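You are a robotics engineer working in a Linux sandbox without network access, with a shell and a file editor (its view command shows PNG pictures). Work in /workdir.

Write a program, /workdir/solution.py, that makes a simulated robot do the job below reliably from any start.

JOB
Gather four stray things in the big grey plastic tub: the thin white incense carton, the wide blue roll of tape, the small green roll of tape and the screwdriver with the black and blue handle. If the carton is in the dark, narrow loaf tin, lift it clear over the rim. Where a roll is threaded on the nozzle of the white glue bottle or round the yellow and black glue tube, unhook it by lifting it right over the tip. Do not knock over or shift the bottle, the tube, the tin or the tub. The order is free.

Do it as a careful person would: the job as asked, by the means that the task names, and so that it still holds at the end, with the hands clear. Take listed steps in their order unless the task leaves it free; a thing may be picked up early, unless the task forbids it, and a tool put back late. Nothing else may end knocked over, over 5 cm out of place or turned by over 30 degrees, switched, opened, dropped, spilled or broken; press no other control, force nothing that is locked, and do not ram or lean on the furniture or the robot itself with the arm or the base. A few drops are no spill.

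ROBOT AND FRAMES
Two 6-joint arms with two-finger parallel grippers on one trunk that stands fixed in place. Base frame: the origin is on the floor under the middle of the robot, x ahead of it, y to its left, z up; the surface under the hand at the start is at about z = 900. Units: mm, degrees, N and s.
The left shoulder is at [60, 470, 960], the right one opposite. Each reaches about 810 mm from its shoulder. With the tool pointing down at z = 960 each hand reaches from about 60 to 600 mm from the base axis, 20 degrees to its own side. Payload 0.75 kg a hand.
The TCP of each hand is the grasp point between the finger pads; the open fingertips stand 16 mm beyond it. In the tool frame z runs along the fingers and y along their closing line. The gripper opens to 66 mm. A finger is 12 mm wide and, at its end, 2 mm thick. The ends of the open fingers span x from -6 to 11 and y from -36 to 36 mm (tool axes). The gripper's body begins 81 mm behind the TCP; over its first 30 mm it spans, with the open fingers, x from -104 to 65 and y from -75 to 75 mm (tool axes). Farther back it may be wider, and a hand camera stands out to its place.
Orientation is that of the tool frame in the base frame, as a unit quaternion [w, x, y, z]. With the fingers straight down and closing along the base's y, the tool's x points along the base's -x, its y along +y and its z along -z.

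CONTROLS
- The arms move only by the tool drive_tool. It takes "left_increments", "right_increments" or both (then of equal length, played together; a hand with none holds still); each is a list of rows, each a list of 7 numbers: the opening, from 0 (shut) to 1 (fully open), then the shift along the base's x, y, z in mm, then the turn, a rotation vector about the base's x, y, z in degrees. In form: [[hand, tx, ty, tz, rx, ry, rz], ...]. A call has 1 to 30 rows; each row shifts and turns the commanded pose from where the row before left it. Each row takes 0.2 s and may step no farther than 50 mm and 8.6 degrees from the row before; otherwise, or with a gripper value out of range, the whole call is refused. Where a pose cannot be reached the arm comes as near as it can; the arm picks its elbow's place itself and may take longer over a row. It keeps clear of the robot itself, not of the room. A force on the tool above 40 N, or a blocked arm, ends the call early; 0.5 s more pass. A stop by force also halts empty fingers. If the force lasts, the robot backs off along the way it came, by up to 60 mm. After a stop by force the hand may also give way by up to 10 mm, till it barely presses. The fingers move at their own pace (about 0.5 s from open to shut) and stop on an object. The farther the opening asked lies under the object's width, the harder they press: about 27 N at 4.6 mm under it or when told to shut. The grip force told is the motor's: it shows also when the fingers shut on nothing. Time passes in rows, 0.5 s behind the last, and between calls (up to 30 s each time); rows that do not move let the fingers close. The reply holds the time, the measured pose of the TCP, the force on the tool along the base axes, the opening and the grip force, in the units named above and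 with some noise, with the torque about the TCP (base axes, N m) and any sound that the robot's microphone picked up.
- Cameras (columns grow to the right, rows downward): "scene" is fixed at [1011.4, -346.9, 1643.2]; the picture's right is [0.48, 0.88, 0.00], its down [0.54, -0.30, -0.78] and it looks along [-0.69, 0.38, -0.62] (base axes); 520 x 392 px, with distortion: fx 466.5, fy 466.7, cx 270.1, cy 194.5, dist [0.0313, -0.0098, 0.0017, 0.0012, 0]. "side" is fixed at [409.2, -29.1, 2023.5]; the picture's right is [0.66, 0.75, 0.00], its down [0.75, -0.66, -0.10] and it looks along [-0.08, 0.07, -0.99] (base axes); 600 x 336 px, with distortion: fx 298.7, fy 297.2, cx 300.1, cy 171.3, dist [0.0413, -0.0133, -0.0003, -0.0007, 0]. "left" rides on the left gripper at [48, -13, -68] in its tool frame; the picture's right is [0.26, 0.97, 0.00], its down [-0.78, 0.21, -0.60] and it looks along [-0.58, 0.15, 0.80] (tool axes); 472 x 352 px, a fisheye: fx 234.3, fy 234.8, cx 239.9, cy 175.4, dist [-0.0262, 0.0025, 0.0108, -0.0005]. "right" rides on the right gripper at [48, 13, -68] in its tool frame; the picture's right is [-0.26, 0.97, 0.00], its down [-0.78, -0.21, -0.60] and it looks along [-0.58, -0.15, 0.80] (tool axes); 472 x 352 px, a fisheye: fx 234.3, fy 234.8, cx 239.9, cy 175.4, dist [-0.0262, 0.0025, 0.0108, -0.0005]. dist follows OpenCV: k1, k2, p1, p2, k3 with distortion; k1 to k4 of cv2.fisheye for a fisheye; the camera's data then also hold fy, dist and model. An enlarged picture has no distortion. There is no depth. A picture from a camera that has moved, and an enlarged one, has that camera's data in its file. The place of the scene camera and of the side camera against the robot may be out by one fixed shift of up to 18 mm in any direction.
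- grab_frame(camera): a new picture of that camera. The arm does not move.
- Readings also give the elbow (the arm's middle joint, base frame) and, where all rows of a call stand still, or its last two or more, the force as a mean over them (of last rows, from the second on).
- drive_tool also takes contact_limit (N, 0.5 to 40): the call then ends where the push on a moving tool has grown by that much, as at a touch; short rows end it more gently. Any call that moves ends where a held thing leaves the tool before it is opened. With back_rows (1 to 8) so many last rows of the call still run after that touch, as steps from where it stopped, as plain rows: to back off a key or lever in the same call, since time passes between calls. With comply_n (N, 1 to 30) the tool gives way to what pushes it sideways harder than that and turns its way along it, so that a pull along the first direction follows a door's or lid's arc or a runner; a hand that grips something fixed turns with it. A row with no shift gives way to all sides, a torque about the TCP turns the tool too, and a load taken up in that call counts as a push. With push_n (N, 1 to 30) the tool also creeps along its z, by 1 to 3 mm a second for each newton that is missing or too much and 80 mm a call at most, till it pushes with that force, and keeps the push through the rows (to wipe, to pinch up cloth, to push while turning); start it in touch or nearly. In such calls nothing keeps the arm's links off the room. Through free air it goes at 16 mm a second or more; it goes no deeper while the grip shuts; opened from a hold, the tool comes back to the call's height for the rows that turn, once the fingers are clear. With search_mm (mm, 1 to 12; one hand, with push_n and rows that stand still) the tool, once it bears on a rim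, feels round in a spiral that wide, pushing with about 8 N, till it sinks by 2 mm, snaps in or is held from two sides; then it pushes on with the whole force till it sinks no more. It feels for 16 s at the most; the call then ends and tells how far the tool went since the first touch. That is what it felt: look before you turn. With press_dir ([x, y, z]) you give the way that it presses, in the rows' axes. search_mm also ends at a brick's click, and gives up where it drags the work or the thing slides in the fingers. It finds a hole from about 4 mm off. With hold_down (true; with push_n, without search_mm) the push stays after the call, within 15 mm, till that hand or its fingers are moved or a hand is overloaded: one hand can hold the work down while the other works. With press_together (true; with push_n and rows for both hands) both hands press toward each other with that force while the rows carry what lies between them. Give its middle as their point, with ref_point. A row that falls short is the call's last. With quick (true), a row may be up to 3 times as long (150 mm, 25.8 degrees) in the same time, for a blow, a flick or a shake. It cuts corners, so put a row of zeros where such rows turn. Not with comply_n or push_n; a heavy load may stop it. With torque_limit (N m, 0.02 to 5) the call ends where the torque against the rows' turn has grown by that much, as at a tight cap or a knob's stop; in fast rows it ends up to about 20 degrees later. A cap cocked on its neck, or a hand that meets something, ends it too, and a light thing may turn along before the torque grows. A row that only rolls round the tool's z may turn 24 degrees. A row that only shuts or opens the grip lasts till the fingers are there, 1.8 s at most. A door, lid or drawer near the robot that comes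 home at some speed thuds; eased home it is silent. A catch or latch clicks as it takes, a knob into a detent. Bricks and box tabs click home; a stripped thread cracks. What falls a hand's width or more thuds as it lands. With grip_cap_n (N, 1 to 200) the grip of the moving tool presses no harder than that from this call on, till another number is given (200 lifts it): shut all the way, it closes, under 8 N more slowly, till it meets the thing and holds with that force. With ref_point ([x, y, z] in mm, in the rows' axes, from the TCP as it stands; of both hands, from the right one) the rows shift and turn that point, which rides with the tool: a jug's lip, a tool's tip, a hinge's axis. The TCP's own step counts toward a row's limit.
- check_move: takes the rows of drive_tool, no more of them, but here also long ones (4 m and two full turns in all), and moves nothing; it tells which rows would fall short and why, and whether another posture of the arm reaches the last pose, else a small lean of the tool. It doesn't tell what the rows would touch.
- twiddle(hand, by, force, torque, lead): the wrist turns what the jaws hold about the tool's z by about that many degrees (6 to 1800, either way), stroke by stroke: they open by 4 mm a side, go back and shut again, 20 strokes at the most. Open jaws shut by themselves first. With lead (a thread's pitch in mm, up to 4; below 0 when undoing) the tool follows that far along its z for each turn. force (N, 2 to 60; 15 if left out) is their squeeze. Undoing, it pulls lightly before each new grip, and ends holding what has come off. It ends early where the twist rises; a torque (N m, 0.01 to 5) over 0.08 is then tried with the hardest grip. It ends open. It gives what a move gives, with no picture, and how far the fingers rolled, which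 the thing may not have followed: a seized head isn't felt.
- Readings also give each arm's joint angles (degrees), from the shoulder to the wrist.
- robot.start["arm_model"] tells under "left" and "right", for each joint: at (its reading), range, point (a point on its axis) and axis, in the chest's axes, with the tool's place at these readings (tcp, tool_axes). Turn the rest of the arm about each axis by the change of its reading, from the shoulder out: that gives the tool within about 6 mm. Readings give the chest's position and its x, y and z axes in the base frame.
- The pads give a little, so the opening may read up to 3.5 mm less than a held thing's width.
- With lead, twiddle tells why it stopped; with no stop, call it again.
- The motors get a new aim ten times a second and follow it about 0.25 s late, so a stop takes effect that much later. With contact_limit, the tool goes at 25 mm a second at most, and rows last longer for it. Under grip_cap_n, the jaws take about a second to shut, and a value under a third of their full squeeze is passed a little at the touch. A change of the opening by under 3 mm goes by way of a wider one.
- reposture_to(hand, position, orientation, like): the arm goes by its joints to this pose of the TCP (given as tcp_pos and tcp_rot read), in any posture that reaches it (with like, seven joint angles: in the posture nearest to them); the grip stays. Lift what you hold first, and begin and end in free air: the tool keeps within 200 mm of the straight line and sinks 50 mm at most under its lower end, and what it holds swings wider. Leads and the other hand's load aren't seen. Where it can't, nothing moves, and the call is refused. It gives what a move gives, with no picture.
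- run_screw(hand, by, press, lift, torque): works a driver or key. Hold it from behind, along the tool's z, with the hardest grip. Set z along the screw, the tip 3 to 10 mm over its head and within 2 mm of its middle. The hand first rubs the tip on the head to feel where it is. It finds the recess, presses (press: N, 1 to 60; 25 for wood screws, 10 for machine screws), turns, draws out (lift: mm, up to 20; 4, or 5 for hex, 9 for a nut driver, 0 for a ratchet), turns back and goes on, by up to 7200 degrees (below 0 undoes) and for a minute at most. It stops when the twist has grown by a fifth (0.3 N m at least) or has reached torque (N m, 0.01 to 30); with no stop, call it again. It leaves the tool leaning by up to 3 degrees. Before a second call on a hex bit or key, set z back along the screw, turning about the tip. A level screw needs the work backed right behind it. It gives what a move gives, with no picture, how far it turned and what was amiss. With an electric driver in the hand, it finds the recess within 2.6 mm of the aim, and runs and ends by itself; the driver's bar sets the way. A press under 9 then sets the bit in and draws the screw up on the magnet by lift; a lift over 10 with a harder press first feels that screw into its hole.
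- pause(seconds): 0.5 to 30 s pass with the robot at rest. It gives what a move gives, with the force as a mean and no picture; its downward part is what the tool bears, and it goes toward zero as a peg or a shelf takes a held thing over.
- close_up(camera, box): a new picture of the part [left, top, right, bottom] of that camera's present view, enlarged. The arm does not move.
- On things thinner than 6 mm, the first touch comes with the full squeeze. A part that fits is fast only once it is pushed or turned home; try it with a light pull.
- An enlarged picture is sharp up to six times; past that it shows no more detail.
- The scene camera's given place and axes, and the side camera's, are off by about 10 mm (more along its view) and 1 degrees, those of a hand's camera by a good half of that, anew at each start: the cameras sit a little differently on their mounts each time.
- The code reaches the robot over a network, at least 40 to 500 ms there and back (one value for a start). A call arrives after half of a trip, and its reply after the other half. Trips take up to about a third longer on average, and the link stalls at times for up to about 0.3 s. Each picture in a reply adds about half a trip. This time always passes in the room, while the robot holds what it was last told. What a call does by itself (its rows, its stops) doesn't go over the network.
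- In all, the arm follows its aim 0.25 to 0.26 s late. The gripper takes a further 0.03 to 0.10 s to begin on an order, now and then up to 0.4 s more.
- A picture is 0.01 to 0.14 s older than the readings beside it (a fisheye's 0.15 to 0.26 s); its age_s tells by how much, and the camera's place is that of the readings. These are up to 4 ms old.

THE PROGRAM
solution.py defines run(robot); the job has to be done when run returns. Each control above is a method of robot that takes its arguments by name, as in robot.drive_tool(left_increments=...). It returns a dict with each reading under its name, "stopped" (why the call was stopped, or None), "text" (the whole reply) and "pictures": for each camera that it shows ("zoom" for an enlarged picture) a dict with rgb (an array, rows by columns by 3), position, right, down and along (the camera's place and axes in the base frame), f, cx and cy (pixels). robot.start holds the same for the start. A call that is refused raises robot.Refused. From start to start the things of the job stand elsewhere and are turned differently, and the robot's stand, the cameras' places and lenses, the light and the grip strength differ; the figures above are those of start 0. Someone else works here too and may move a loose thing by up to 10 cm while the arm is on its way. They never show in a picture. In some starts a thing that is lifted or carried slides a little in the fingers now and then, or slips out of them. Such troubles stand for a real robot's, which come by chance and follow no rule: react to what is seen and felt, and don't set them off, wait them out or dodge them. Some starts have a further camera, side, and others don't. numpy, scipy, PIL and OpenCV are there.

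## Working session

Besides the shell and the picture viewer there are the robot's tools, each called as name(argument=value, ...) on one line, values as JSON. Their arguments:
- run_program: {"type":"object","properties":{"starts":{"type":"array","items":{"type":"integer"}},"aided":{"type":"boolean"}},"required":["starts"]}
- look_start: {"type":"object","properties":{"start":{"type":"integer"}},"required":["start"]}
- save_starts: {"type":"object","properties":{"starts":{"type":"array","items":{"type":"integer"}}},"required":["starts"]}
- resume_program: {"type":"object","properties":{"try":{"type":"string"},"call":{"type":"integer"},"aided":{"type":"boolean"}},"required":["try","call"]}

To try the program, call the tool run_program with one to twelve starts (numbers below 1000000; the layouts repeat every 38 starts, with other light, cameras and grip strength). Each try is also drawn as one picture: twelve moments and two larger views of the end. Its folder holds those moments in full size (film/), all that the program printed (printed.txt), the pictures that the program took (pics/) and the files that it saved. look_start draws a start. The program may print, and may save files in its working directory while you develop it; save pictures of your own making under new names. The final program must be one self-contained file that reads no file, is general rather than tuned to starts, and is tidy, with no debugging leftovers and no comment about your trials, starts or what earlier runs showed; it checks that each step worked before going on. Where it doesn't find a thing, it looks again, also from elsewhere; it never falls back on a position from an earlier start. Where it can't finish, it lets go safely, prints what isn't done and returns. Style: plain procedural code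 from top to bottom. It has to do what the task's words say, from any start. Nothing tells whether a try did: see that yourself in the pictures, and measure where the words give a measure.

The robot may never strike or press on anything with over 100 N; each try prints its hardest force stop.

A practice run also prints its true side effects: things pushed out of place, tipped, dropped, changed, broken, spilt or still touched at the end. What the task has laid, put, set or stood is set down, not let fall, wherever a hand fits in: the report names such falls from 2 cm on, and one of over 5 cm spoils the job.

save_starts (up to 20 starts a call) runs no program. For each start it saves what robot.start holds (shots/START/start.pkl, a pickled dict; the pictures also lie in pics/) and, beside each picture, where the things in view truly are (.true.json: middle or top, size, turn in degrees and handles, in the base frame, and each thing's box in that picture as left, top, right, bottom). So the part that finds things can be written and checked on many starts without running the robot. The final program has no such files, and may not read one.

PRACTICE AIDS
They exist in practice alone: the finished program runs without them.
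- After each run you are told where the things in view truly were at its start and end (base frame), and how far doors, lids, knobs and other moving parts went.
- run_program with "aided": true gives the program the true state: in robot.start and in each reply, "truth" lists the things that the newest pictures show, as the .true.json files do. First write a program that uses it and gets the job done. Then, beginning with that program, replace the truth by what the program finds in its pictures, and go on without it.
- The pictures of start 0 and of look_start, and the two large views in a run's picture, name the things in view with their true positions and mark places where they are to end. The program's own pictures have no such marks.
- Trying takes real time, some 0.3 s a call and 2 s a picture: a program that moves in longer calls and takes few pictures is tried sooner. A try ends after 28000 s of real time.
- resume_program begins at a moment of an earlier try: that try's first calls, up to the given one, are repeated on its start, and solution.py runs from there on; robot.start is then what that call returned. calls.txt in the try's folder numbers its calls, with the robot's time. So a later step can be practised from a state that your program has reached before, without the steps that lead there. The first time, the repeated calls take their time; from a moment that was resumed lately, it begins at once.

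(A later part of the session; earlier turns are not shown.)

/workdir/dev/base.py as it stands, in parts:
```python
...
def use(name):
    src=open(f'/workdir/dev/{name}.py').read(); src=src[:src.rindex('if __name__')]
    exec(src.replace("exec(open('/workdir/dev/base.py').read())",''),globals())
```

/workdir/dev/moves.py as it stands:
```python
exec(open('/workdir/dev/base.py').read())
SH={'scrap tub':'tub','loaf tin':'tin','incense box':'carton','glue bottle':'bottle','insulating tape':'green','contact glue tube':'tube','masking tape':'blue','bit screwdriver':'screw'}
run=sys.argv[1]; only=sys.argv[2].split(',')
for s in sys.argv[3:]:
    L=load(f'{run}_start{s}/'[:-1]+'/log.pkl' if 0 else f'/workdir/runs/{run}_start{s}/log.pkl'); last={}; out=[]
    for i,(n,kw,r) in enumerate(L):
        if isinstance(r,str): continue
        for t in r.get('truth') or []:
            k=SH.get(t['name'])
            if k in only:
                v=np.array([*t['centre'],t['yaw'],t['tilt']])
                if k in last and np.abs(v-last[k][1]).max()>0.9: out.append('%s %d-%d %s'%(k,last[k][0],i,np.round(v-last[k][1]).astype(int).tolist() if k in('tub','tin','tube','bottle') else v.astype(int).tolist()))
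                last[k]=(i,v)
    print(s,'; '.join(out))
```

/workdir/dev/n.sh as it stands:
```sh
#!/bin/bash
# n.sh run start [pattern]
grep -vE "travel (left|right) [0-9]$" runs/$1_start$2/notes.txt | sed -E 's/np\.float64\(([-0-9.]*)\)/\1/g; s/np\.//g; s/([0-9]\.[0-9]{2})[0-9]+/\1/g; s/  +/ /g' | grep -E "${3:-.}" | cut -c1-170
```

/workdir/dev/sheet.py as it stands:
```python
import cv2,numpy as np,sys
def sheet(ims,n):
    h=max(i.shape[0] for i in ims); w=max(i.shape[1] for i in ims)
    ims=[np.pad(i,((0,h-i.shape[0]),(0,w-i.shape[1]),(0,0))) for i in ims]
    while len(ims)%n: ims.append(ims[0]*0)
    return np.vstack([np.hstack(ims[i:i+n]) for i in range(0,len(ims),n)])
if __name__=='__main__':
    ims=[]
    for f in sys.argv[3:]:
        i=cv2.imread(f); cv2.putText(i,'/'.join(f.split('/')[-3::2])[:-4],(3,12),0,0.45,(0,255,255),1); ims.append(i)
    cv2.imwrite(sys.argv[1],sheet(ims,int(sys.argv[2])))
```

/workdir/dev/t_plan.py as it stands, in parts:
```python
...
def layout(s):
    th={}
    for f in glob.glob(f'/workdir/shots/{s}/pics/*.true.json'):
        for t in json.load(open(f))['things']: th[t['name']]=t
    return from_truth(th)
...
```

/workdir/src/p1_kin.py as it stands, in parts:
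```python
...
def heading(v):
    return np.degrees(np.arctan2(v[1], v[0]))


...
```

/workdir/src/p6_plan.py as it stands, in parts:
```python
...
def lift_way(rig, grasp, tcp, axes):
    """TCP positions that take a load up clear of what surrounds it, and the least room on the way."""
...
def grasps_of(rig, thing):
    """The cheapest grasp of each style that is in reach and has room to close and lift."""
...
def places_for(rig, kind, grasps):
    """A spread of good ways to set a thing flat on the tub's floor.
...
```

run_program(starts=[3,5,16,25,9,11,8,14,15,19,20,21], aided=true)

```text
start 3: the program ran to its end; ended at 630 s after 209 calls; force stops 0; side effects: none; picture: runs/011_start3/film.png
truly, at the start (base frame, mm): incense box middle [349.0, 195.0, 911.0], turned -90.0 degrees; scrap tub middle [380.0, -50.0, 945.0], turned -90.0 degrees; insulating tape middle [459.0, -341.0, 1030.0], turned -124.0 degrees; masking tape middle [340.0, -307.0, 912.0], turned -90.0 degrees; bit screwdriver middle [572.0, 403.0, 914.0], turned 108.0 degrees; contact glue tube middle [330.0, -290.0, 975.0], turned -90.0 degrees; glue bottle middle [459.0, -341.0, 987.0], turned -124.0 degrees; loaf tin middle [365.0, 195.0, 935.0], turned 0.0 degrees; small heating element middle [655.0, 565.0, 934.0], turned 80.0 degrees
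truly, at the end (base frame, mm): incense box middle [345.0, 1.0, 911.0], turned 138.0 degrees; scrap tub middle [380.0, -50.0, 945.0], turned -90.0 degrees; insulating tape middle [453.0, 12.0, 913.0], turned -123.0 degrees; masking tape middle [343.0, -125.0, 916.0], turned 23.0 degrees; bit screwdriver middle [434.0, -78.0, 918.0], turned 29.0 degrees; contact glue tube middle [330.0, -290.0, 975.0], turned -90.0 degrees; glue bottle middle [459.0, -341.0, 987.0], turned -124.0 degrees; loaf tin middle [365.0, 195.0, 935.0], turned 0.0 degrees; support batten middle [555.0, -630.0, 922.0], turned -90.0 degrees; small heating element middle [655.0, 565.0, 934.0], turned 80.0 degrees
truly, parts that move: direction switch slides from -4 (shut) to 4 (open) mm: -0 at the start, -0 to -0 on the way, -0 at the end; driver trigger slides from 0 (shut) to 8 (open) mm: -0 at the start, -0 to -0 on the way, -0 at the end; driver chuck turns from 0 (shut) to 360 (open) degrees: -0 at the start, -0 to -0 on the way, -0 at the end; meter dial turns from 0 (shut) to 165 (open) degrees: 0 at the start, 0 to 0 on the way, 0 at the end; top tool drawer slides from 0 (shut) to 420 (open) mm: 0 at the start, 0 to 0 on the way, 0 at the end; second tool drawer slides from 0 (shut) to 420 (open) mm: 0 at the start, 0 to 0 on the way, 0 at the end
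blue roll: set down in the tub
screwdriver: set down in the tub
carton: set down in the tub
green roll: set down in the tub
All four things are in the tub.
real 2090 s, sim 629 s, 210 calls

start 5: the program ran to its end; ended at 953 s after 467 calls; force stops 0; side effects: none; picture: runs/011_start5/film.png
truly, at the start (base frame, mm): incense box middle [399.0, 245.0, 911.0], turned -90.0 degrees; scrap tub middle [430.0, 0.0, 945.0], turned -90.0 degrees; insulating tape middle [495.0, -307.0, 1030.0], turned 85.0 degrees; masking tape middle [390.0, -257.0, 912.0], turned -90.0 degrees; bit screwdriver middle [622.0, 453.0, 914.0], turned 108.0 degrees; contact glue tube middle [380.0, -240.0, 975.0], turned -90.0 degrees; glue bottle middle [495.0, -307.0, 987.0], turned 85.0 degrees; loaf tin middle [415.0, 245.0, 935.0], turned 0.0 degrees; support batten middle [605.0, -580.0, 922.0], turned -90.0 degrees; flat bit middle [597.0, -353.0, 903.0], turned -50.0 degrees
truly, at the end (base frame, mm): incense box middle [419.0, 26.0, 911.0], turned -102.0 degrees; scrap tub middle [430.0, 0.0, 945.0], turned -90.0 degrees; insulating tape middle [362.0, -48.0, 913.0], turned -110.0 degrees; masking tape middle [480.0, -71.0, 916.0], turned -178.0 degrees; bit screwdriver middle [412.0, 88.0, 919.0], turned -103.0 degrees; contact glue tube middle [380.0, -240.0, 975.0], turned -90.0 degrees; glue bottle middle [495.0, -307.0, 987.0], turned 85.0 degrees; loaf tin middle [415.0, 245.0, 935.0], turned 0.0 degrees; support batten middle [605.0, -580.0, 922.0], turned -90.0 degrees; flat bit middle [597.0, -353.0, 903.0], turned -50.0 degrees
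truly, parts that move: driver trigger slides from 0 (shut) to 8 (open) mm: -0 at the start, -0 to -0 on the way, -0 at the end; direction switch slides from -4 (shut) to 4 (open) mm: -0 at the start, -0 to -0 on the way, -0 at the end; driver chuck turns from 0 (shut) to 360 (open) degrees: -0 at the start, -0 to -0 on the way, -0 at the end; meter dial turns from 0 (shut) to 165 (open) degrees: 0 at the start, 0 to 0 on the way, 0 at the end; spare battery release button turns from 0 (shut) to 14 (open) degrees: -0 at the start, -0 to -0 on the way, -0 at the end; top tool drawer slides from 0 (shut) to 420 (open) mm: 0 at the start, 0 to 0 on the way, 0 at the end; battery release button turns from 0 (shut) to 14 (open) degrees: -0 at the start, -0 to -0 on the way, -0 at the end
blue roll: set down in the tub
screwdriver: set down in the tub
carton: set down in the tub
green roll: set down in the tub
carton: there is no room to take it
carton: there is no room to take it
carton: there is no room to take it
carton: there is no room to take it
carton: there is no room to take it
Not done: not in the tub: carton
real 2662 s, sim 953 s, 468 calls

start 16: the program ran to its end; ended at 623 s after 214 calls; force stops 2, the hardest at 40 N; side effects: none; picture: runs/011_start16/film.png
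truly, at the start (base frame, mm): incense box middle [349.0, 145.0, 911.0], turned -90.0 degrees; scrap tub middle [355.0, -100.0, 945.0], turned -88.0 degrees; insulating tape middle [437.0, -386.0, 1030.0], turned 95.0 degrees; masking tape middle [340.0, -357.0, 912.0], turned -90.0 degrees; bit screwdriver middle [572.0, 353.0, 914.0], turned 108.0 degrees; contact glue tube middle [330.0, -340.0, 975.0], turned -90.0 degrees; glue bottle middle [437.0, -386.0, 987.0], turned 95.0 degrees; loaf tin middle [365.0, 145.0, 935.0], turned 0.0 degrees; 13 amp fuse middle [527.0, -212.0, 903.0], turned -10.0 degrees; small heating element middle [655.0, 515.0, 934.0], turned 80.0 degrees
truly, at the end (base frame, mm): incense box middle [318.0, -48.0, 911.0], turned 139.0 degrees; scrap tub middle [355.0, -100.0, 945.0], turned -88.0 degrees; insulating tape middle [426.0, -27.0, 913.0], turned 127.0 degrees; masking tape middle [341.0, -166.0, 916.0], turned 77.0 degrees; bit screwdriver middle [408.0, -108.0, 918.0], turned 29.0 degrees; contact glue tube middle [330.0, -340.0, 975.0], turned -90.0 degrees; glue bottle middle [437.0, -386.0, 987.0], turned 95.0 degrees; loaf tin middle [365.0, 145.0, 935.0], turned 0.0 degrees; flat bit middle [547.0, -453.0, 903.0], turned -50.0 degrees; support batten middle [555.0, -680.0, 922.0], turned -90.0 degrees; small heating element middle [655.0, 515.0, 934.0], turned 80.0 degrees; cross bit middle [451.0, -184.0, 916.0], turned 29.0 degrees; 13 amp fuse middle [527.0, -212.0, 903.0], turned -10.0 degrees
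truly, parts that move: direction switch slides from -4 (shut) to 4 (open) mm: -0 at the start, -0 to -0 on the way, -0 at the end; driver trigger slides from 0 (shut) to 8 (open) mm: -0 at the start, -0 to -0 on the way, -0 at the end; driver chuck turns from 0 (shut) to 360 (open) degrees: -0 at the start, -0 to -0 on the way, -0 at the end; meter dial turns from 0 (shut) to 165 (open) degrees: 0 at the start, 0 to 0 on the way, 0 at the end
blue roll: set down in the tub
screwdriver: set down in the tub
carton: set down in the tub
green roll: set down in the tub
All four things are in the tub.
real 2041 s, sim 623 s, 215 calls

start 25: the program did not end by itself; ended at 185 s after 120 calls; force stops 0; side effects: none; picture: runs/011_start25/film.png
truly, at the start (base frame, mm): incense box middle [429.0, 196.0, 911.0], turned -84.0 degrees; scrap tub middle [480.0, -50.0, 945.0], turned -90.0 degrees; insulating tape middle [550.0, -270.0, 1030.0], turned 99.0 degrees; masking tape middle [440.0, -307.0, 912.0], turned -90.0 degrees; bit screwdriver middle [672.0, 403.0, 914.0], turned 108.0 degrees; contact glue tube middle [430.0, -290.0, 975.0], turned -90.0 degrees; glue bottle middle [550.0, -270.0, 987.0], turned 99.0 degrees; loaf tin middle [445.0, 198.0, 935.0], turned 6.0 degrees; flat bit middle [647.0, -403.0, 903.0], turned -50.0 degrees
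truly, at the end (base frame, mm): incense box middle [429.0, 196.0, 911.0], turned -84.0 degrees; scrap tub middle [480.0, -45.0, 945.0], turned -91.0 degrees; insulating tape middle [550.0, -270.0, 1030.0], turned 99.0 degrees; masking tape middle [450.0, 19.0, 916.0], turned -148.0 degrees; bit screwdriver middle [672.0, 403.0, 914.0], turned 108.0 degrees; contact glue tube middle [430.0, -290.0, 975.0], turned -90.0 degrees; glue bottle middle [550.0, -270.0, 987.0], turned 99.0 degrees; loaf tin middle [445.0, 198.0, 935.0], turned 6.0 degrees; flat bit middle [647.0, -403.0, 903.0], turned -50.0 degrees
truly, parts that move: direction switch slides from -4 (shut) to 4 (open) mm: -0 at the start, -0 to -0 on the way, -0 at the end; driver trigger slides from 0 (shut) to 8 (open) mm: -0 at the start, -0 to -0 on the way, -0 at the end; meter dial turns from 0 (shut) to 165 (open) degrees: 0 at the start, 0 to 0 on the way, 0 at the end; top tool drawer slides from 0 (shut) to 420 (open) mm: 0 at the start, 0 to 0 on the way, 0 at the end
blue roll: it slipped out of the fingers

start 9: the simulator could not run this start; take another

start 11: the program ran to its end; ended at 835 s after 401 calls; force stops 0; side effects: none; picture: runs/011_start11/film.png
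truly, at the start (base frame, mm): incense box middle [461.0, 147.0, 911.0], turned 80.0 degrees; scrap tub middle [480.0, -100.0, 945.0], turned -90.0 degrees; insulating tape middle [555.0, -371.0, 1030.0], turned -94.0 degrees; masking tape middle [440.0, -357.0, 912.0], turned -90.0 degrees; bit screwdriver middle [672.0, 353.0, 914.0], turned 108.0 degrees; contact glue tube middle [430.0, -340.0, 975.0], turned -90.0 degrees; glue bottle middle [555.0, -371.0, 987.0], turned -94.0 degrees; loaf tin middle [445.0, 150.0, 935.0], turned 170.0 degrees; 13 amp fuse middle [627.0, -212.0, 903.0], turned -10.0 degrees
truly, at the end (base frame, mm): incense box middle [486.0, -57.0, 911.0], turned 66.0 degrees; scrap tub middle [480.0, -101.0, 945.0], turned -90.0 degrees; insulating tape middle [526.0, -12.0, 913.0], turned -51.0 degrees; masking tape middle [525.0, -168.0, 916.0], turned 156.0 degrees; bit screwdriver middle [440.0, -149.0, 919.0], turned -8.0 degrees; contact glue tube middle [430.0, -340.0, 975.0], turned -90.0 degrees; glue bottle middle [555.0, -371.0, 987.0], turned -94.0 degrees; loaf tin middle [445.0, 150.0, 935.0], turned 170.0 degrees; flat bit middle [647.0, -453.0, 903.0], turned -50.0 degrees
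truly, parts that move: driver trigger slides from 0 (shut) to 8 (open) mm: -0 at the start, -0 to -0 on the way, -0 at the end; direction switch slides from -4 (shut) to 4 (open) mm: -0 at the start, -0 to -0 on the way, -0 at the end; meter dial turns from 0 (shut) to 165 (open) degrees: 0 at the start, 0 to 0 on the way, 0 at the end; top tool drawer slides from 0 (shut) to 420 (open) mm: 0 at the start, 0 to 0 on the way, 0 at the end; driver chuck turns from 0 (shut) to 360 (open) degrees: -0 at the start, -0 to -0 on the way, -0 at the end
blue roll: set down in the tub
screwdriver: set down in the tub
carton: it is not in the fingers as meant
carton: it is not in the fingers as meant
carton: it is not seen where it was set down
green roll: set down in the tub
All four things are in the tub.
real 2501 s, sim 835 s, 402 calls

start 8: the simulator could not run this start; take another

start 14: the simulator could not run this start; take another

start 15: the simulator could not run this start; take another

start 19: the simulator could not run this start; take another

start 20: the program ran to its end; ended at 556 s after 271 calls; force stops 0; side effects: none; picture: runs/011_start20/film.png
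truly, at the start (base frame, mm): incense box middle [399.0, 195.0, 911.0], turned -90.0 degrees; scrap tub middle [430.0, -50.0, 945.0], turned -90.0 degrees; insulating tape middle [494.0, -323.0, 1030.0], turned 6.0 degrees; masking tape middle [390.0, -307.0, 912.0], turned -90.0 degrees; bit screwdriver middle [622.0, 403.0, 914.0], turned 108.0 degrees; contact glue tube middle [380.0, -290.0, 975.0], turned -90.0 degrees; glue bottle middle [494.0, -323.0, 987.0], turned 6.0 degrees; loaf tin middle [415.0, 195.0, 935.0], turned 0.0 degrees; support batten middle [605.0, -630.0, 922.0], turned -90.0 degrees
truly, at the end (base frame, mm): incense box middle [396.0, 4.0, 911.0], turned -42.0 degrees; scrap tub middle [430.0, -50.0, 945.0], turned -90.0 degrees; insulating tape middle [501.0, 13.0, 913.0], turned 20.0 degrees; masking tape middle [401.0, -124.0, 916.0], turned 166.0 degrees; bit screwdriver middle [486.0, -74.0, 919.0], turned 30.0 degrees; contact glue tube middle [380.0, -290.0, 975.0], turned -90.0 degrees; glue bottle middle [494.0, -323.0, 987.0], turned 6.0 degrees; loaf tin middle [415.0, 195.0, 935.0], turned 0.0 degrees; support batten middle [605.0, -630.0, 922.0], turned -90.0 degrees
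truly, parts that move: driver trigger slides from 0 (shut) to 8 (open) mm: -0 at the start, -0 to -0 on the way, -0 at the end; direction switch slides from -4 (shut) to 4 (open) mm: -0 at the start, -0 to -0 on the way, -0 at the end; driver chuck turns from 0 (shut) to 360 (open) degrees: -0 at the start, -0 to -0 on the way, -0 at the end; meter dial turns from 0 (shut) to 165 (open) degrees: 0 at the start, 0 to 0 on the way, 0 at the end; top tool drawer slides from 0 (shut) to 420 (open) mm: 0 at the start, 0 to 0 on the way, 0 at the end; second tool drawer slides from 0 (shut) to 420 (open) mm: 0 at the start, 0 to 0 on the way, 0 at the end
blue roll: it is not where it was
blue roll: set down in the tub
screwdriver: set down in the tub
carton: set down in the tub
green roll: set down in the tub
All four things are in the tub.
real 2102 s, sim 556 s, 272 calls

start 21: the program ran to its end; ended at 587 s after 207 calls; force stops 0; side effects: none; picture: runs/011_start21/film.png
truly, at the start (base frame, mm): incense box middle [349.0, 145.0, 911.0], turned -90.0 degrees; scrap tub middle [380.0, -100.0, 945.0], turned -90.0 degrees; insulating tape middle [437.0, -344.0, 1030.0], turned 92.0 degrees; masking tape middle [340.0, -357.0, 912.0], turned -90.0 degrees; bit screwdriver middle [572.0, 353.0, 914.0], turned 108.0 degrees; contact glue tube middle [330.0, -340.0, 975.0], turned -90.0 degrees; glue bottle middle [437.0, -344.0, 987.0], turned 92.0 degrees; loaf tin middle [365.0, 145.0, 935.0], turned 0.0 degrees; 13 amp fuse middle [527.0, -212.0, 903.0], turned -10.0 degrees; small heating element middle [655.0, 515.0, 934.0], turned 80.0 degrees
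truly, at the end (base frame, mm): incense box middle [371.0, -65.0, 911.0], turned -150.0 degrees; scrap tub middle [380.0, -100.0, 945.0], turned -90.0 degrees; insulating tape middle [418.0, 0.0, 913.0], turned 141.0 degrees; masking tape middle [336.0, -159.0, 916.0], turned 26.0 degrees; bit screwdriver middle [448.0, -129.0, 918.0], turned 17.0 degrees; contact glue tube middle [330.0, -340.0, 975.0], turned -90.0 degrees; glue bottle middle [437.0, -344.0, 987.0], turned 92.0 degrees; loaf tin middle [365.0, 145.0, 935.0], turned 0.0 degrees; support batten middle [555.0, -680.0, 922.0], turned -90.0 degrees; small heating element middle [655.0, 515.0, 934.0], turned 80.0 degrees; 13 amp fuse middle [527.0, -212.0, 903.0], turned -10.0 degrees
truly, parts that move: driver trigger slides from 0 (shut) to 8 (open) mm: -0 at the start, -0 to -0 on the way, -0 at the end; driver chuck turns from 0 (shut) to 360 (open) degrees: -0 at the start, -0 to -0 on the way, -0 at the end; direction switch slides from -4 (shut) to 4 (open) mm: -0 at the start, -0 to -0 on the way, -0 at the end; meter dial turns from 0 (shut) to 165 (open) degrees: 0 at the start, 0 to 0 on the way, 0 at the end; top tool drawer slides from 0 (shut) to 420 (open) mm: 0 at the start, 0 to 0 on the way, 0 at the end; second tool drawer slides from 0 (shut) to 420 (open) mm: 0 at the start, 0 to 0 on the way, 0 at the end
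blue roll: set down in the tub
screwdriver: set down in the tub
carton: set down in the tub
green roll: set down in the tub
All four things are in the tub.
real 2054 s, sim 587 s, 208 calls
```

```bash
cd /workdir; free -m; cat /sys/fs/cgroup/memory.max /sys/fs/cgroup/memory.peak /sys/fs/cgroup/memory.events 2>/dev/null; df -h /workdir | tail -1; for d in runs/011_*; do echo $d $(ls $d | tr '\n' ' ') $(wc -l < $d/calls.txt 2>/dev/null); done; tail -5 runs/011_start25/calls.txt | cut -c1-200; grep -n "slip\|left the" runs/011_start25/calls.txt | cut -c1-250
```

```text
               total        used        free      shared  buff/cache   available
Mem:            3984         292        3774          13          82        3692
Swap:              0           0           0
/dev/vda        252G  4.9G   77G   6% /
runs/011_start11 calls.txt film film.png log.pkl notes.txt pics printed.txt solution.py 401
runs/011_start14 pics printed.txt solution.py
runs/011_start15 pics printed.txt solution.py
runs/011_start16 calls.txt film film.png log.pkl notes.txt pics printed.txt solution.py 214
runs/011_start19 pics printed.txt solution.py
runs/011_start20 calls.txt film film.png log.pkl notes.txt pics printed.txt solution.py 271
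runs/011_start21 calls.txt film film.png log.pkl notes.txt pics printed.txt solution.py 207
runs/011_start25 calls.txt film film.png pics printed.txt solution.py 120
runs/011_start3 calls.txt film film.png log.pkl notes.txt pics printed.txt solution.py 209
runs/011_start5 calls.txt film film.png log.pkl notes.txt pics printed.txt solution.py 467
runs/011_start8 pics printed.txt solution.py
runs/011_start9 pics printed.txt solution.py
116 176.5 s grab_frame
117 180.2 s drive_tool
118 180.3 s grab_frame
119 180.5 s grab_frame
120 184.8 s drive_toolbash: runs/011_start14/calls.txt: No such file or directory
bash: runs/011_start15/calls.txt: No such file or directory
bash: runs/011_start19/calls.txt: No such file or directory
bash: runs/011_start8/calls.txt: No such file or directory
bash: runs/011_start9/calls.txt: No such file or directory
```

```bash
cd /workdir && bash dev/n.sh 011 5 "found|RESULT|STOP" | cut -c1-60,100-200 | head -12; grep found runs/011_start5/notes.txt | sed -n '3p' | sed -E 's/.*set\(\)//'; echo; bash dev/n.sh 011 11 "carton|STOP" | grep -v found; echo; bash dev/n.sh 011 20 "blue|STOP" | grep -v found;  bash dev/n.sh 011 16 "STOP|look carton"
```

```text
 52 54.5 found {'tub': '0.77', 'tin': '0.58', 'bottle': '0.3, 'screwdriver': '0.95', 'carton': '0.73', 'green roll': '0.79'} set() 
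 52 54.5 found {'tub': '0.79', 'tin': '0.60', 'bottle': '0.3, 'screwdriver': '0.96', 'carton': '0.74', 'green roll': '0.77'} set() 
 78 134.8 RESULT blue roll None
108 212.0 RESULT screwdriver None
136 278.5 RESULT carton None
162 342.2 RESULT green roll None
213 497.2 found {'tub': '0.78', 'tin': '0.65', 'bottle': '0.', 'screwdriver': '0.93', 'carton': '0.43', 'green roll': '0.92'} set()
213 497.2 RESULT carton there is no room to take it
264 593.3 found {'tub': '0.74', 'tin': '0.61', 'bottle': '0.', 'screwdriver': '0.88', 'carton': '0.43', 'green roll': '0.92'} set()
264 593.3 RESULT carton there is no room to take it
315 684.4 found {'tub': '0.79', 'tin': '0.65', 'bottle': '0.', 'screwdriver': '0.90', 'carton': '0.52', 'green roll': '0.92'} set()
315 684.4 RESULT carton there is no room to take it
 [array([476.8, -70.1, 918.1]), array([444.7,  80.2, 921.1]), array([633.4, 646.1, 940.5]), array([358.6, -47.7, 914.3])]

108 203.5 plan carton ('left', 20, 0, 0.0, 0.0, 0.0, False) [499. -63.5 911. ] 1.48
111 214.0 look carton [-1.2 0.5 0. ] score 0.86
113 217.8 look carton [-0.8 0.3 -0. ] score 0.82
120 228.8 in hand carton [0.1 0.5 0.1] [-0.2 0.9 -0.5] score 0.00 24.5
124 240.1 RESULT carton it is not in the fingers as meant
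175 313.4 plan carton ('left', 20, 0, 0.0, 0.0, 0.0, False) [508. -63.5 911. ] 1.48
178 337.8 look carton [-1.4 0.2 0. ] score 0.86
180 341.1 look carton [0.2 0.1 0. ] score 0.83
187 351.8 in hand carton [1.1 0.7 3.1] [-0.1 1.4 -0.6] score 0.06 24.5
191 364.1 RESULT carton it is not in the fingers as meant
242 522.7 plan carton ('left', 20, 0, -1.0, 0.0, 0.0, False) [481. -53. 911.] 4.68
245 558.4 look carton [-0.9 0.3 0. ] score 0.86
247 561.4 look carton [-0.9 0.3 -0. ] score 0.83
254 571.6 in hand carton [-1.1 0.2 2.5] [ 0.2 -0.9 -0.1] score 0.67 24.5
257 580.4 in hand carton [0.5 0.5 2.5] [ 0.2 -0.3 -0.3] score 0.33 24.5
259 585.8 in hand carton [0.3 0.6 1.5] [-0.8 -3.1 -1.4] score 0.33 24.5
272 611.5 look carton [0. 0. 0.] score 0.00
273 616.8 RESULT carton it is not seen where it was set down

 52 53.7 plan blue roll ('right', 40, 7, -0.0, 1.0, 0.0, False) [ 385. -105.5 916.5] 11.90
 55 88.1 look blue roll [1. 1.6 0. ] score 0.56
 57 90.4 look blue roll [-3.3 -0.6 -0. ] score 0.01
 60 97.8 RESULT blue roll it is not where it was
111 150.7 plan blue roll ('right', 40, -7, -0.0, -2.0, 0.0, False) [ 401.5 -122. 916.5] 13.80
114 179.7 look blue roll [0.2 1.2 0.1] score 0.65
116 182.0 look blue roll [0.2 0.6 0.1] score 0.58
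123 190.5 in hand blue roll [ 0.8 -0.8 0.1] [-0.3 -0.5 -0.2] score 0.94 19.6
126 202.1 in hand blue roll [ 0.1 -0.6 0.4] [ 0.4 -0.1 -0.2] score 0.94 19.4
128 209.0 in hand blue roll [ 0.2 -0.8 -0.3] [ 0.6 -0.3 -0.2] score 0.94 19.4
139 228.8 look blue roll [-1.4 -0.9 0.1] score 0.95
140 233.4 RESULT blue roll None
112 240.8 look carton [-0.8 0.6 0. ] score 0.86
114 245.1 look carton [-0.7 0.2 -0. ] score 0.83
132 290.0 STOPPED stopped in row 4 (left hand): the force on the tool passed its limit at 40 N (the readings are from after the stop); the commanded pose is now the measu
133 292.1 STOPPED stopped in row 6 (left hand): the force on the tool passed its limit at 40 N (the readings are from after the stop); the commanded pose is now the measu
136 297.9 look carton [ 0.8 -0.7 -0. ] score 0.86
```

View /workdir/runs/011_start25/film.png

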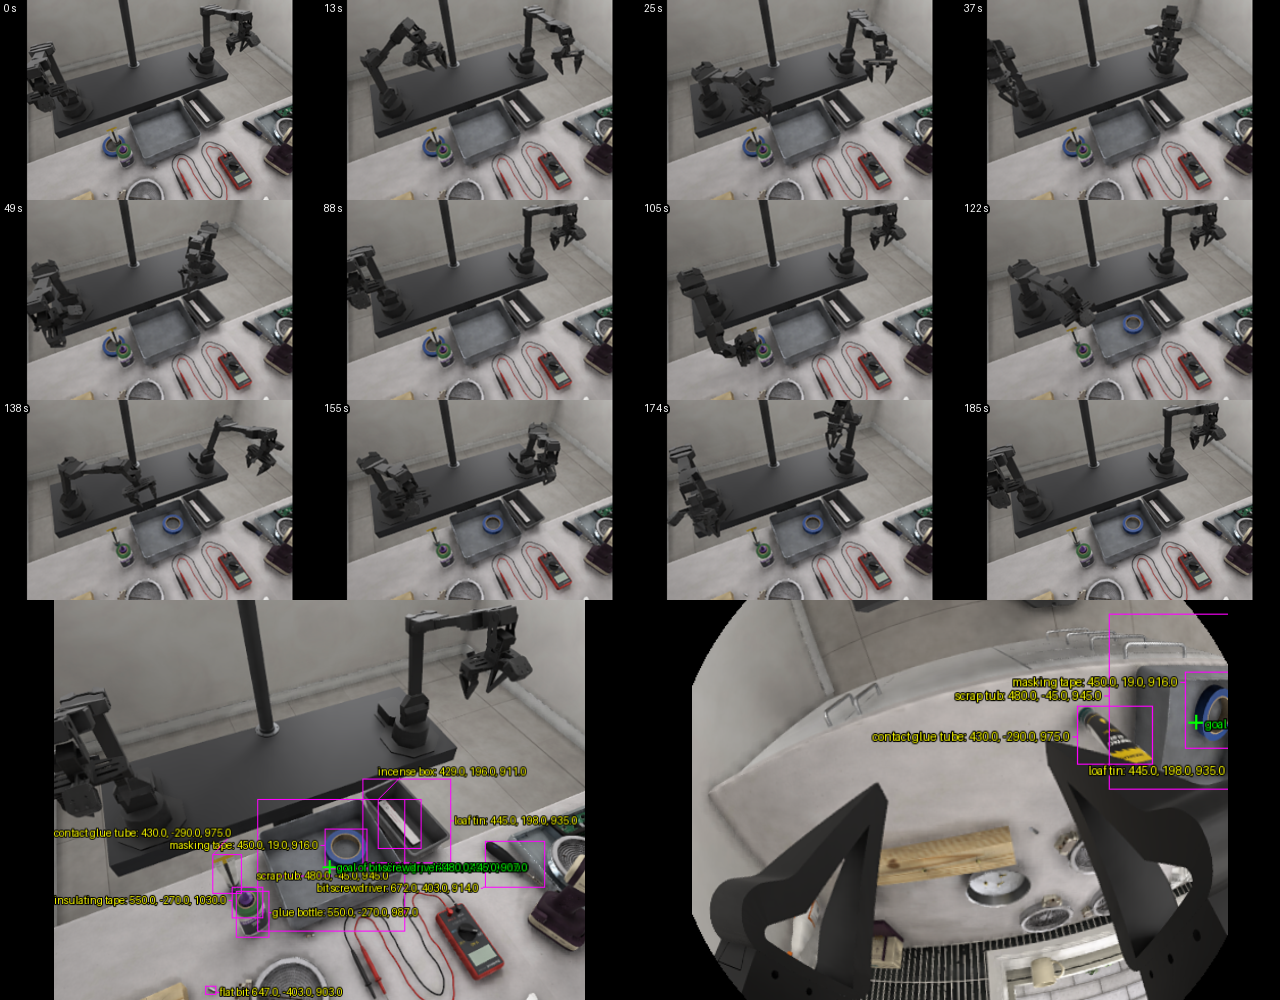

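```bash
cd /workdir && ls runs/011_start8/pics | sed -n '63,72p' | tr '\n' ' '; python dev/moves.py 011 blue,tube,bottle 20 | cut -c1-400; python - <<'E'
import cv2,numpy as np,glob
ims=[]
for s in (8,14,20):
    P=sorted(glob.glob(f'runs/011_start{s}/pics/*right.png')); L=sorted(glob.glob(f'runs/011_start{s}/pics/*.png'))
    extra=P[16:18]; late=P[18:34] if len(P)>33 else P[17:33]
    ims+=[cv2.imread(p) for p in extra+[late[7],late[11]]]
    print([p[-14:] for p in extra])
ims=[cv2.resize(i,None,fx=0.7,fy=0.7,interpolation=cv2.INTER_AREA) for i in ims]
cv2.imwrite('view/b.png',np.vstack([np.hstack(ims[i:i+4]) for i in range(0,12,4)]))
E
```

```text
052_right.json 052_right.png 054_left.json 054_left.png 055_right.json 055_right.png 058_left.json 058_left.png 059_right.json 059_right.png 20 blue 54-55 [369, -286, 912, -90, 0]; blue 120-121 [370, -286, 913, -90, 0]; blue 122-123 [376, -290, 1025, -89, 0]; blue 123-124 [379, -290, 1084, -89, 0]; blue 125-126 [405, -118, 1040, 164, 20]; blue 127-128 [400, -118, 1016, 165, 16]; blue 128-129 [401, -119, 1004, 165, 14]; blue 129-130 [404, -120, 985, 165, 11]; blue 130-131 [402, -121, 969, 165, 8]; blue 131-132 [401, -123, 952, 166, 5]; 
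['/059_right.png', '/064_right.png']
['/059_right.png', '/064_right.png']
['/058_right.png', '/064_right.png']
```

View /workdir/view/b.png

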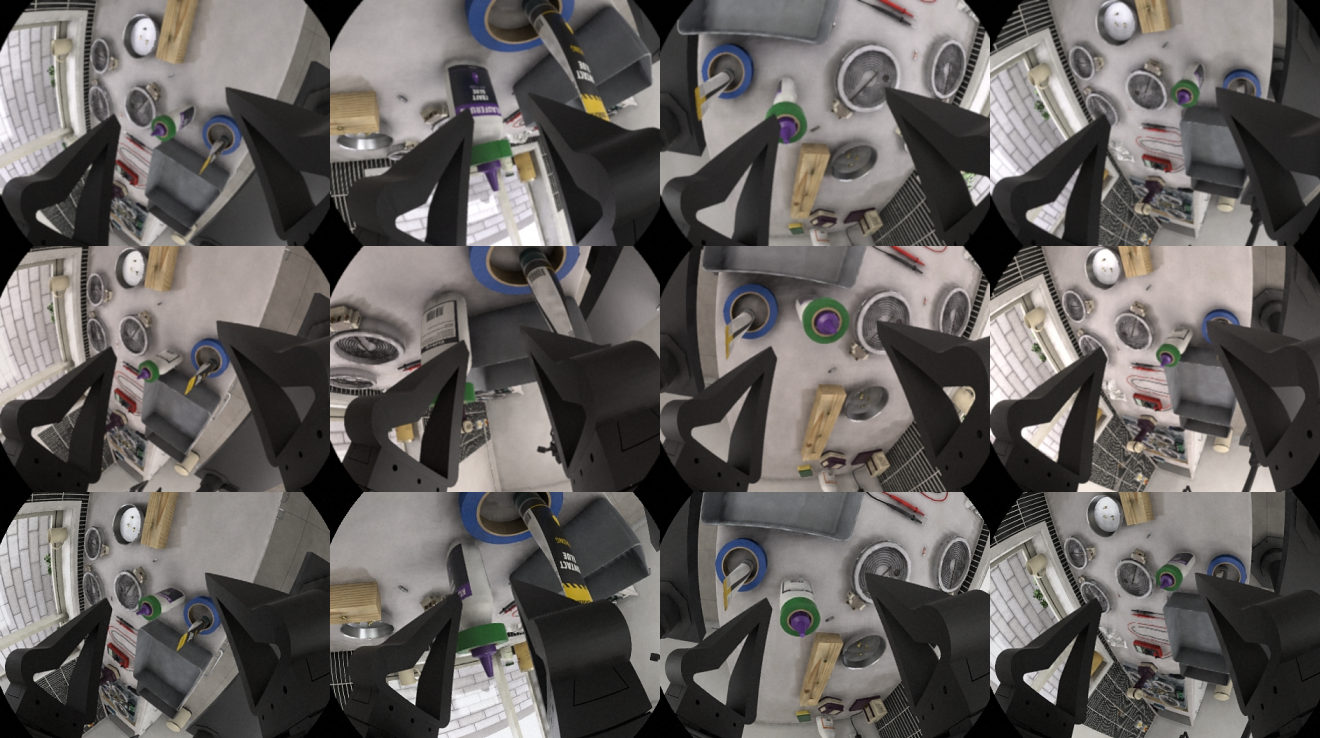

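```bash
cd /workdir && cat > dev/t_ring.py <<'E'
exec(open('/workdir/dev/base.py').read()); use('t_plan')
OFF=[(10,-17),(0,0),(-11,4),(-5,9),(3,12),(-18,-6),(12,15),(-14,16),(0,21),(-21,0),(20,0)]
if __name__=='__main__':
  for s in map(int,sys.argv[1:]):
    out=[]; t0=time.time()
    for o in OFF:
        rig=Record(things=layout(s),tried=Counter()); b=rig.things['blue roll']; b.centre[:2]=rig.things['tube'].centre[:2]+o
        G=grasps_of(rig,b)
        if not G: out.append('     --none--    '); continue
        g=min(G,key=lambda g:g.cost); P=places_for(rig,'blue roll',G)
        if P: g=min(P,key=lambda p:p.cost).grasp
        out.append('%4.0f t%2d%+3d %2.0f/%2.0f%s'%(heading(-g.axes[:,0]),g.tilt,g.style[2],g.room,lift_way(rig,g,g.tcp,g.axes)[1],' ' if P else '!'))
    print('%2d'%s,'|'.join(out),'%.0fs'%(time.time()-t0),flush=True)
E
export OMP_NUM_THREADS=1 OPENBLAS_NUM_THREADS=1; (python dev/t_ring.py 8 14 20 2 > /tmp/a.txt & python dev/t_ring.py 12 7 17 22 > /tmp/b.txt; wait); cat /tmp/a.txt /tmp/b.txt
```

```text
 8   54 t40 +7 12/13 |  81 t40 -7  2/17 |  51 t40 -7 11/18 |  51 t40 -7  7/18 |  51 t40 -7  2/18 | -30 t40 +0 12/16 |     --none--    |  51 t40 -7 12/18 | 116 t-30 -7  3/12 |  45 t35 +0 12/16 |     --none--     52s
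14   69 t40 +7 14/15 |  66 t40 -7  2/18 |  66 t40 -7 10/18 |  66 t40 -7  4/18 |     --none--    |  45 t40 +0 12/17 |     --none--    | 131 t-30 -7 10/13 | 116 t-30 -7  3/12 |  45 t40 +0 14/17 |  90 t40 +0  6/13  56s
20   39 t40 +7 11/10 |  66 t40 -7  2/18 |  66 t40 -7 10/18 |  66 t40 -7  4/18 |     --none--    |  45 t40 +0 12/17 |     --none--    | 131 t-30 -7 10/13 | 116 t-30 -7  3/12 |  45 t40 +0 14/17 |     --none--     49s
 2   54 t40 +7 13/13 |  81 t40 -7  2/17 |  51 t40 -7 11/18 |  51 t40 -7  7/18 |  51 t40 -7  2/18 |  60 t40 +0 12/15 |     --none--    |  51 t40 -7 12/18 | 116 t-30 -7  3/12 |  60 t40 +0 14/16 |  75 t40 +0  3/12  57s
12   54 t40 +7 13/13 |  66 t40 -7  2/18 |  51 t40 -7 11/18 |  51 t40 -7  7/18 |  51 t40 -7  2/18 |  45 t40 +0 12/17 |     --none--    |  45 t40 +0 10/17 | 116 t-30 -7  3/12 |  45 t40 +0 14/17 |     --none--     48s
 7   69 t40 +7 14/15 |  66 t40 -7  2/18 |  66 t40 -7 10/18 |  66 t40 -7  4/18 |     --none--    |  45 t40 +0 12/17 |     --none--    |  45 t40 +0 10/17 | 116 t-30 -7  3/12 |  45 t40 +0 14/17 |  90 t40 +0  6/13  53s
17   54 t40 +7 13/12 |  81 t40 -7  2/13 |  60 t40 +0  6/13 |  81 t40 -7  1/13 |     --none--    |  75 t40 +0 11/14 |     --none--    |  60 t40 +0  3/-2!|     --none--    |  75 t40 +0 12/13 |  75 t40 +0  2/12  44s
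22   39 t40 +7 11/10 | -66 t40 +7  2/18 | -50 t35 +7  8/18 | 131 t-30 -7  4/14 |     --none--    | -30 t40 +0 12/16 |-117 t25 -7  1/ 9 | 131 t-30 -7 10/13 | 116 t-30 -7  3/12 | -30 t40 +0 11/16 |-120 t30 +0  4/ 9  51s
```

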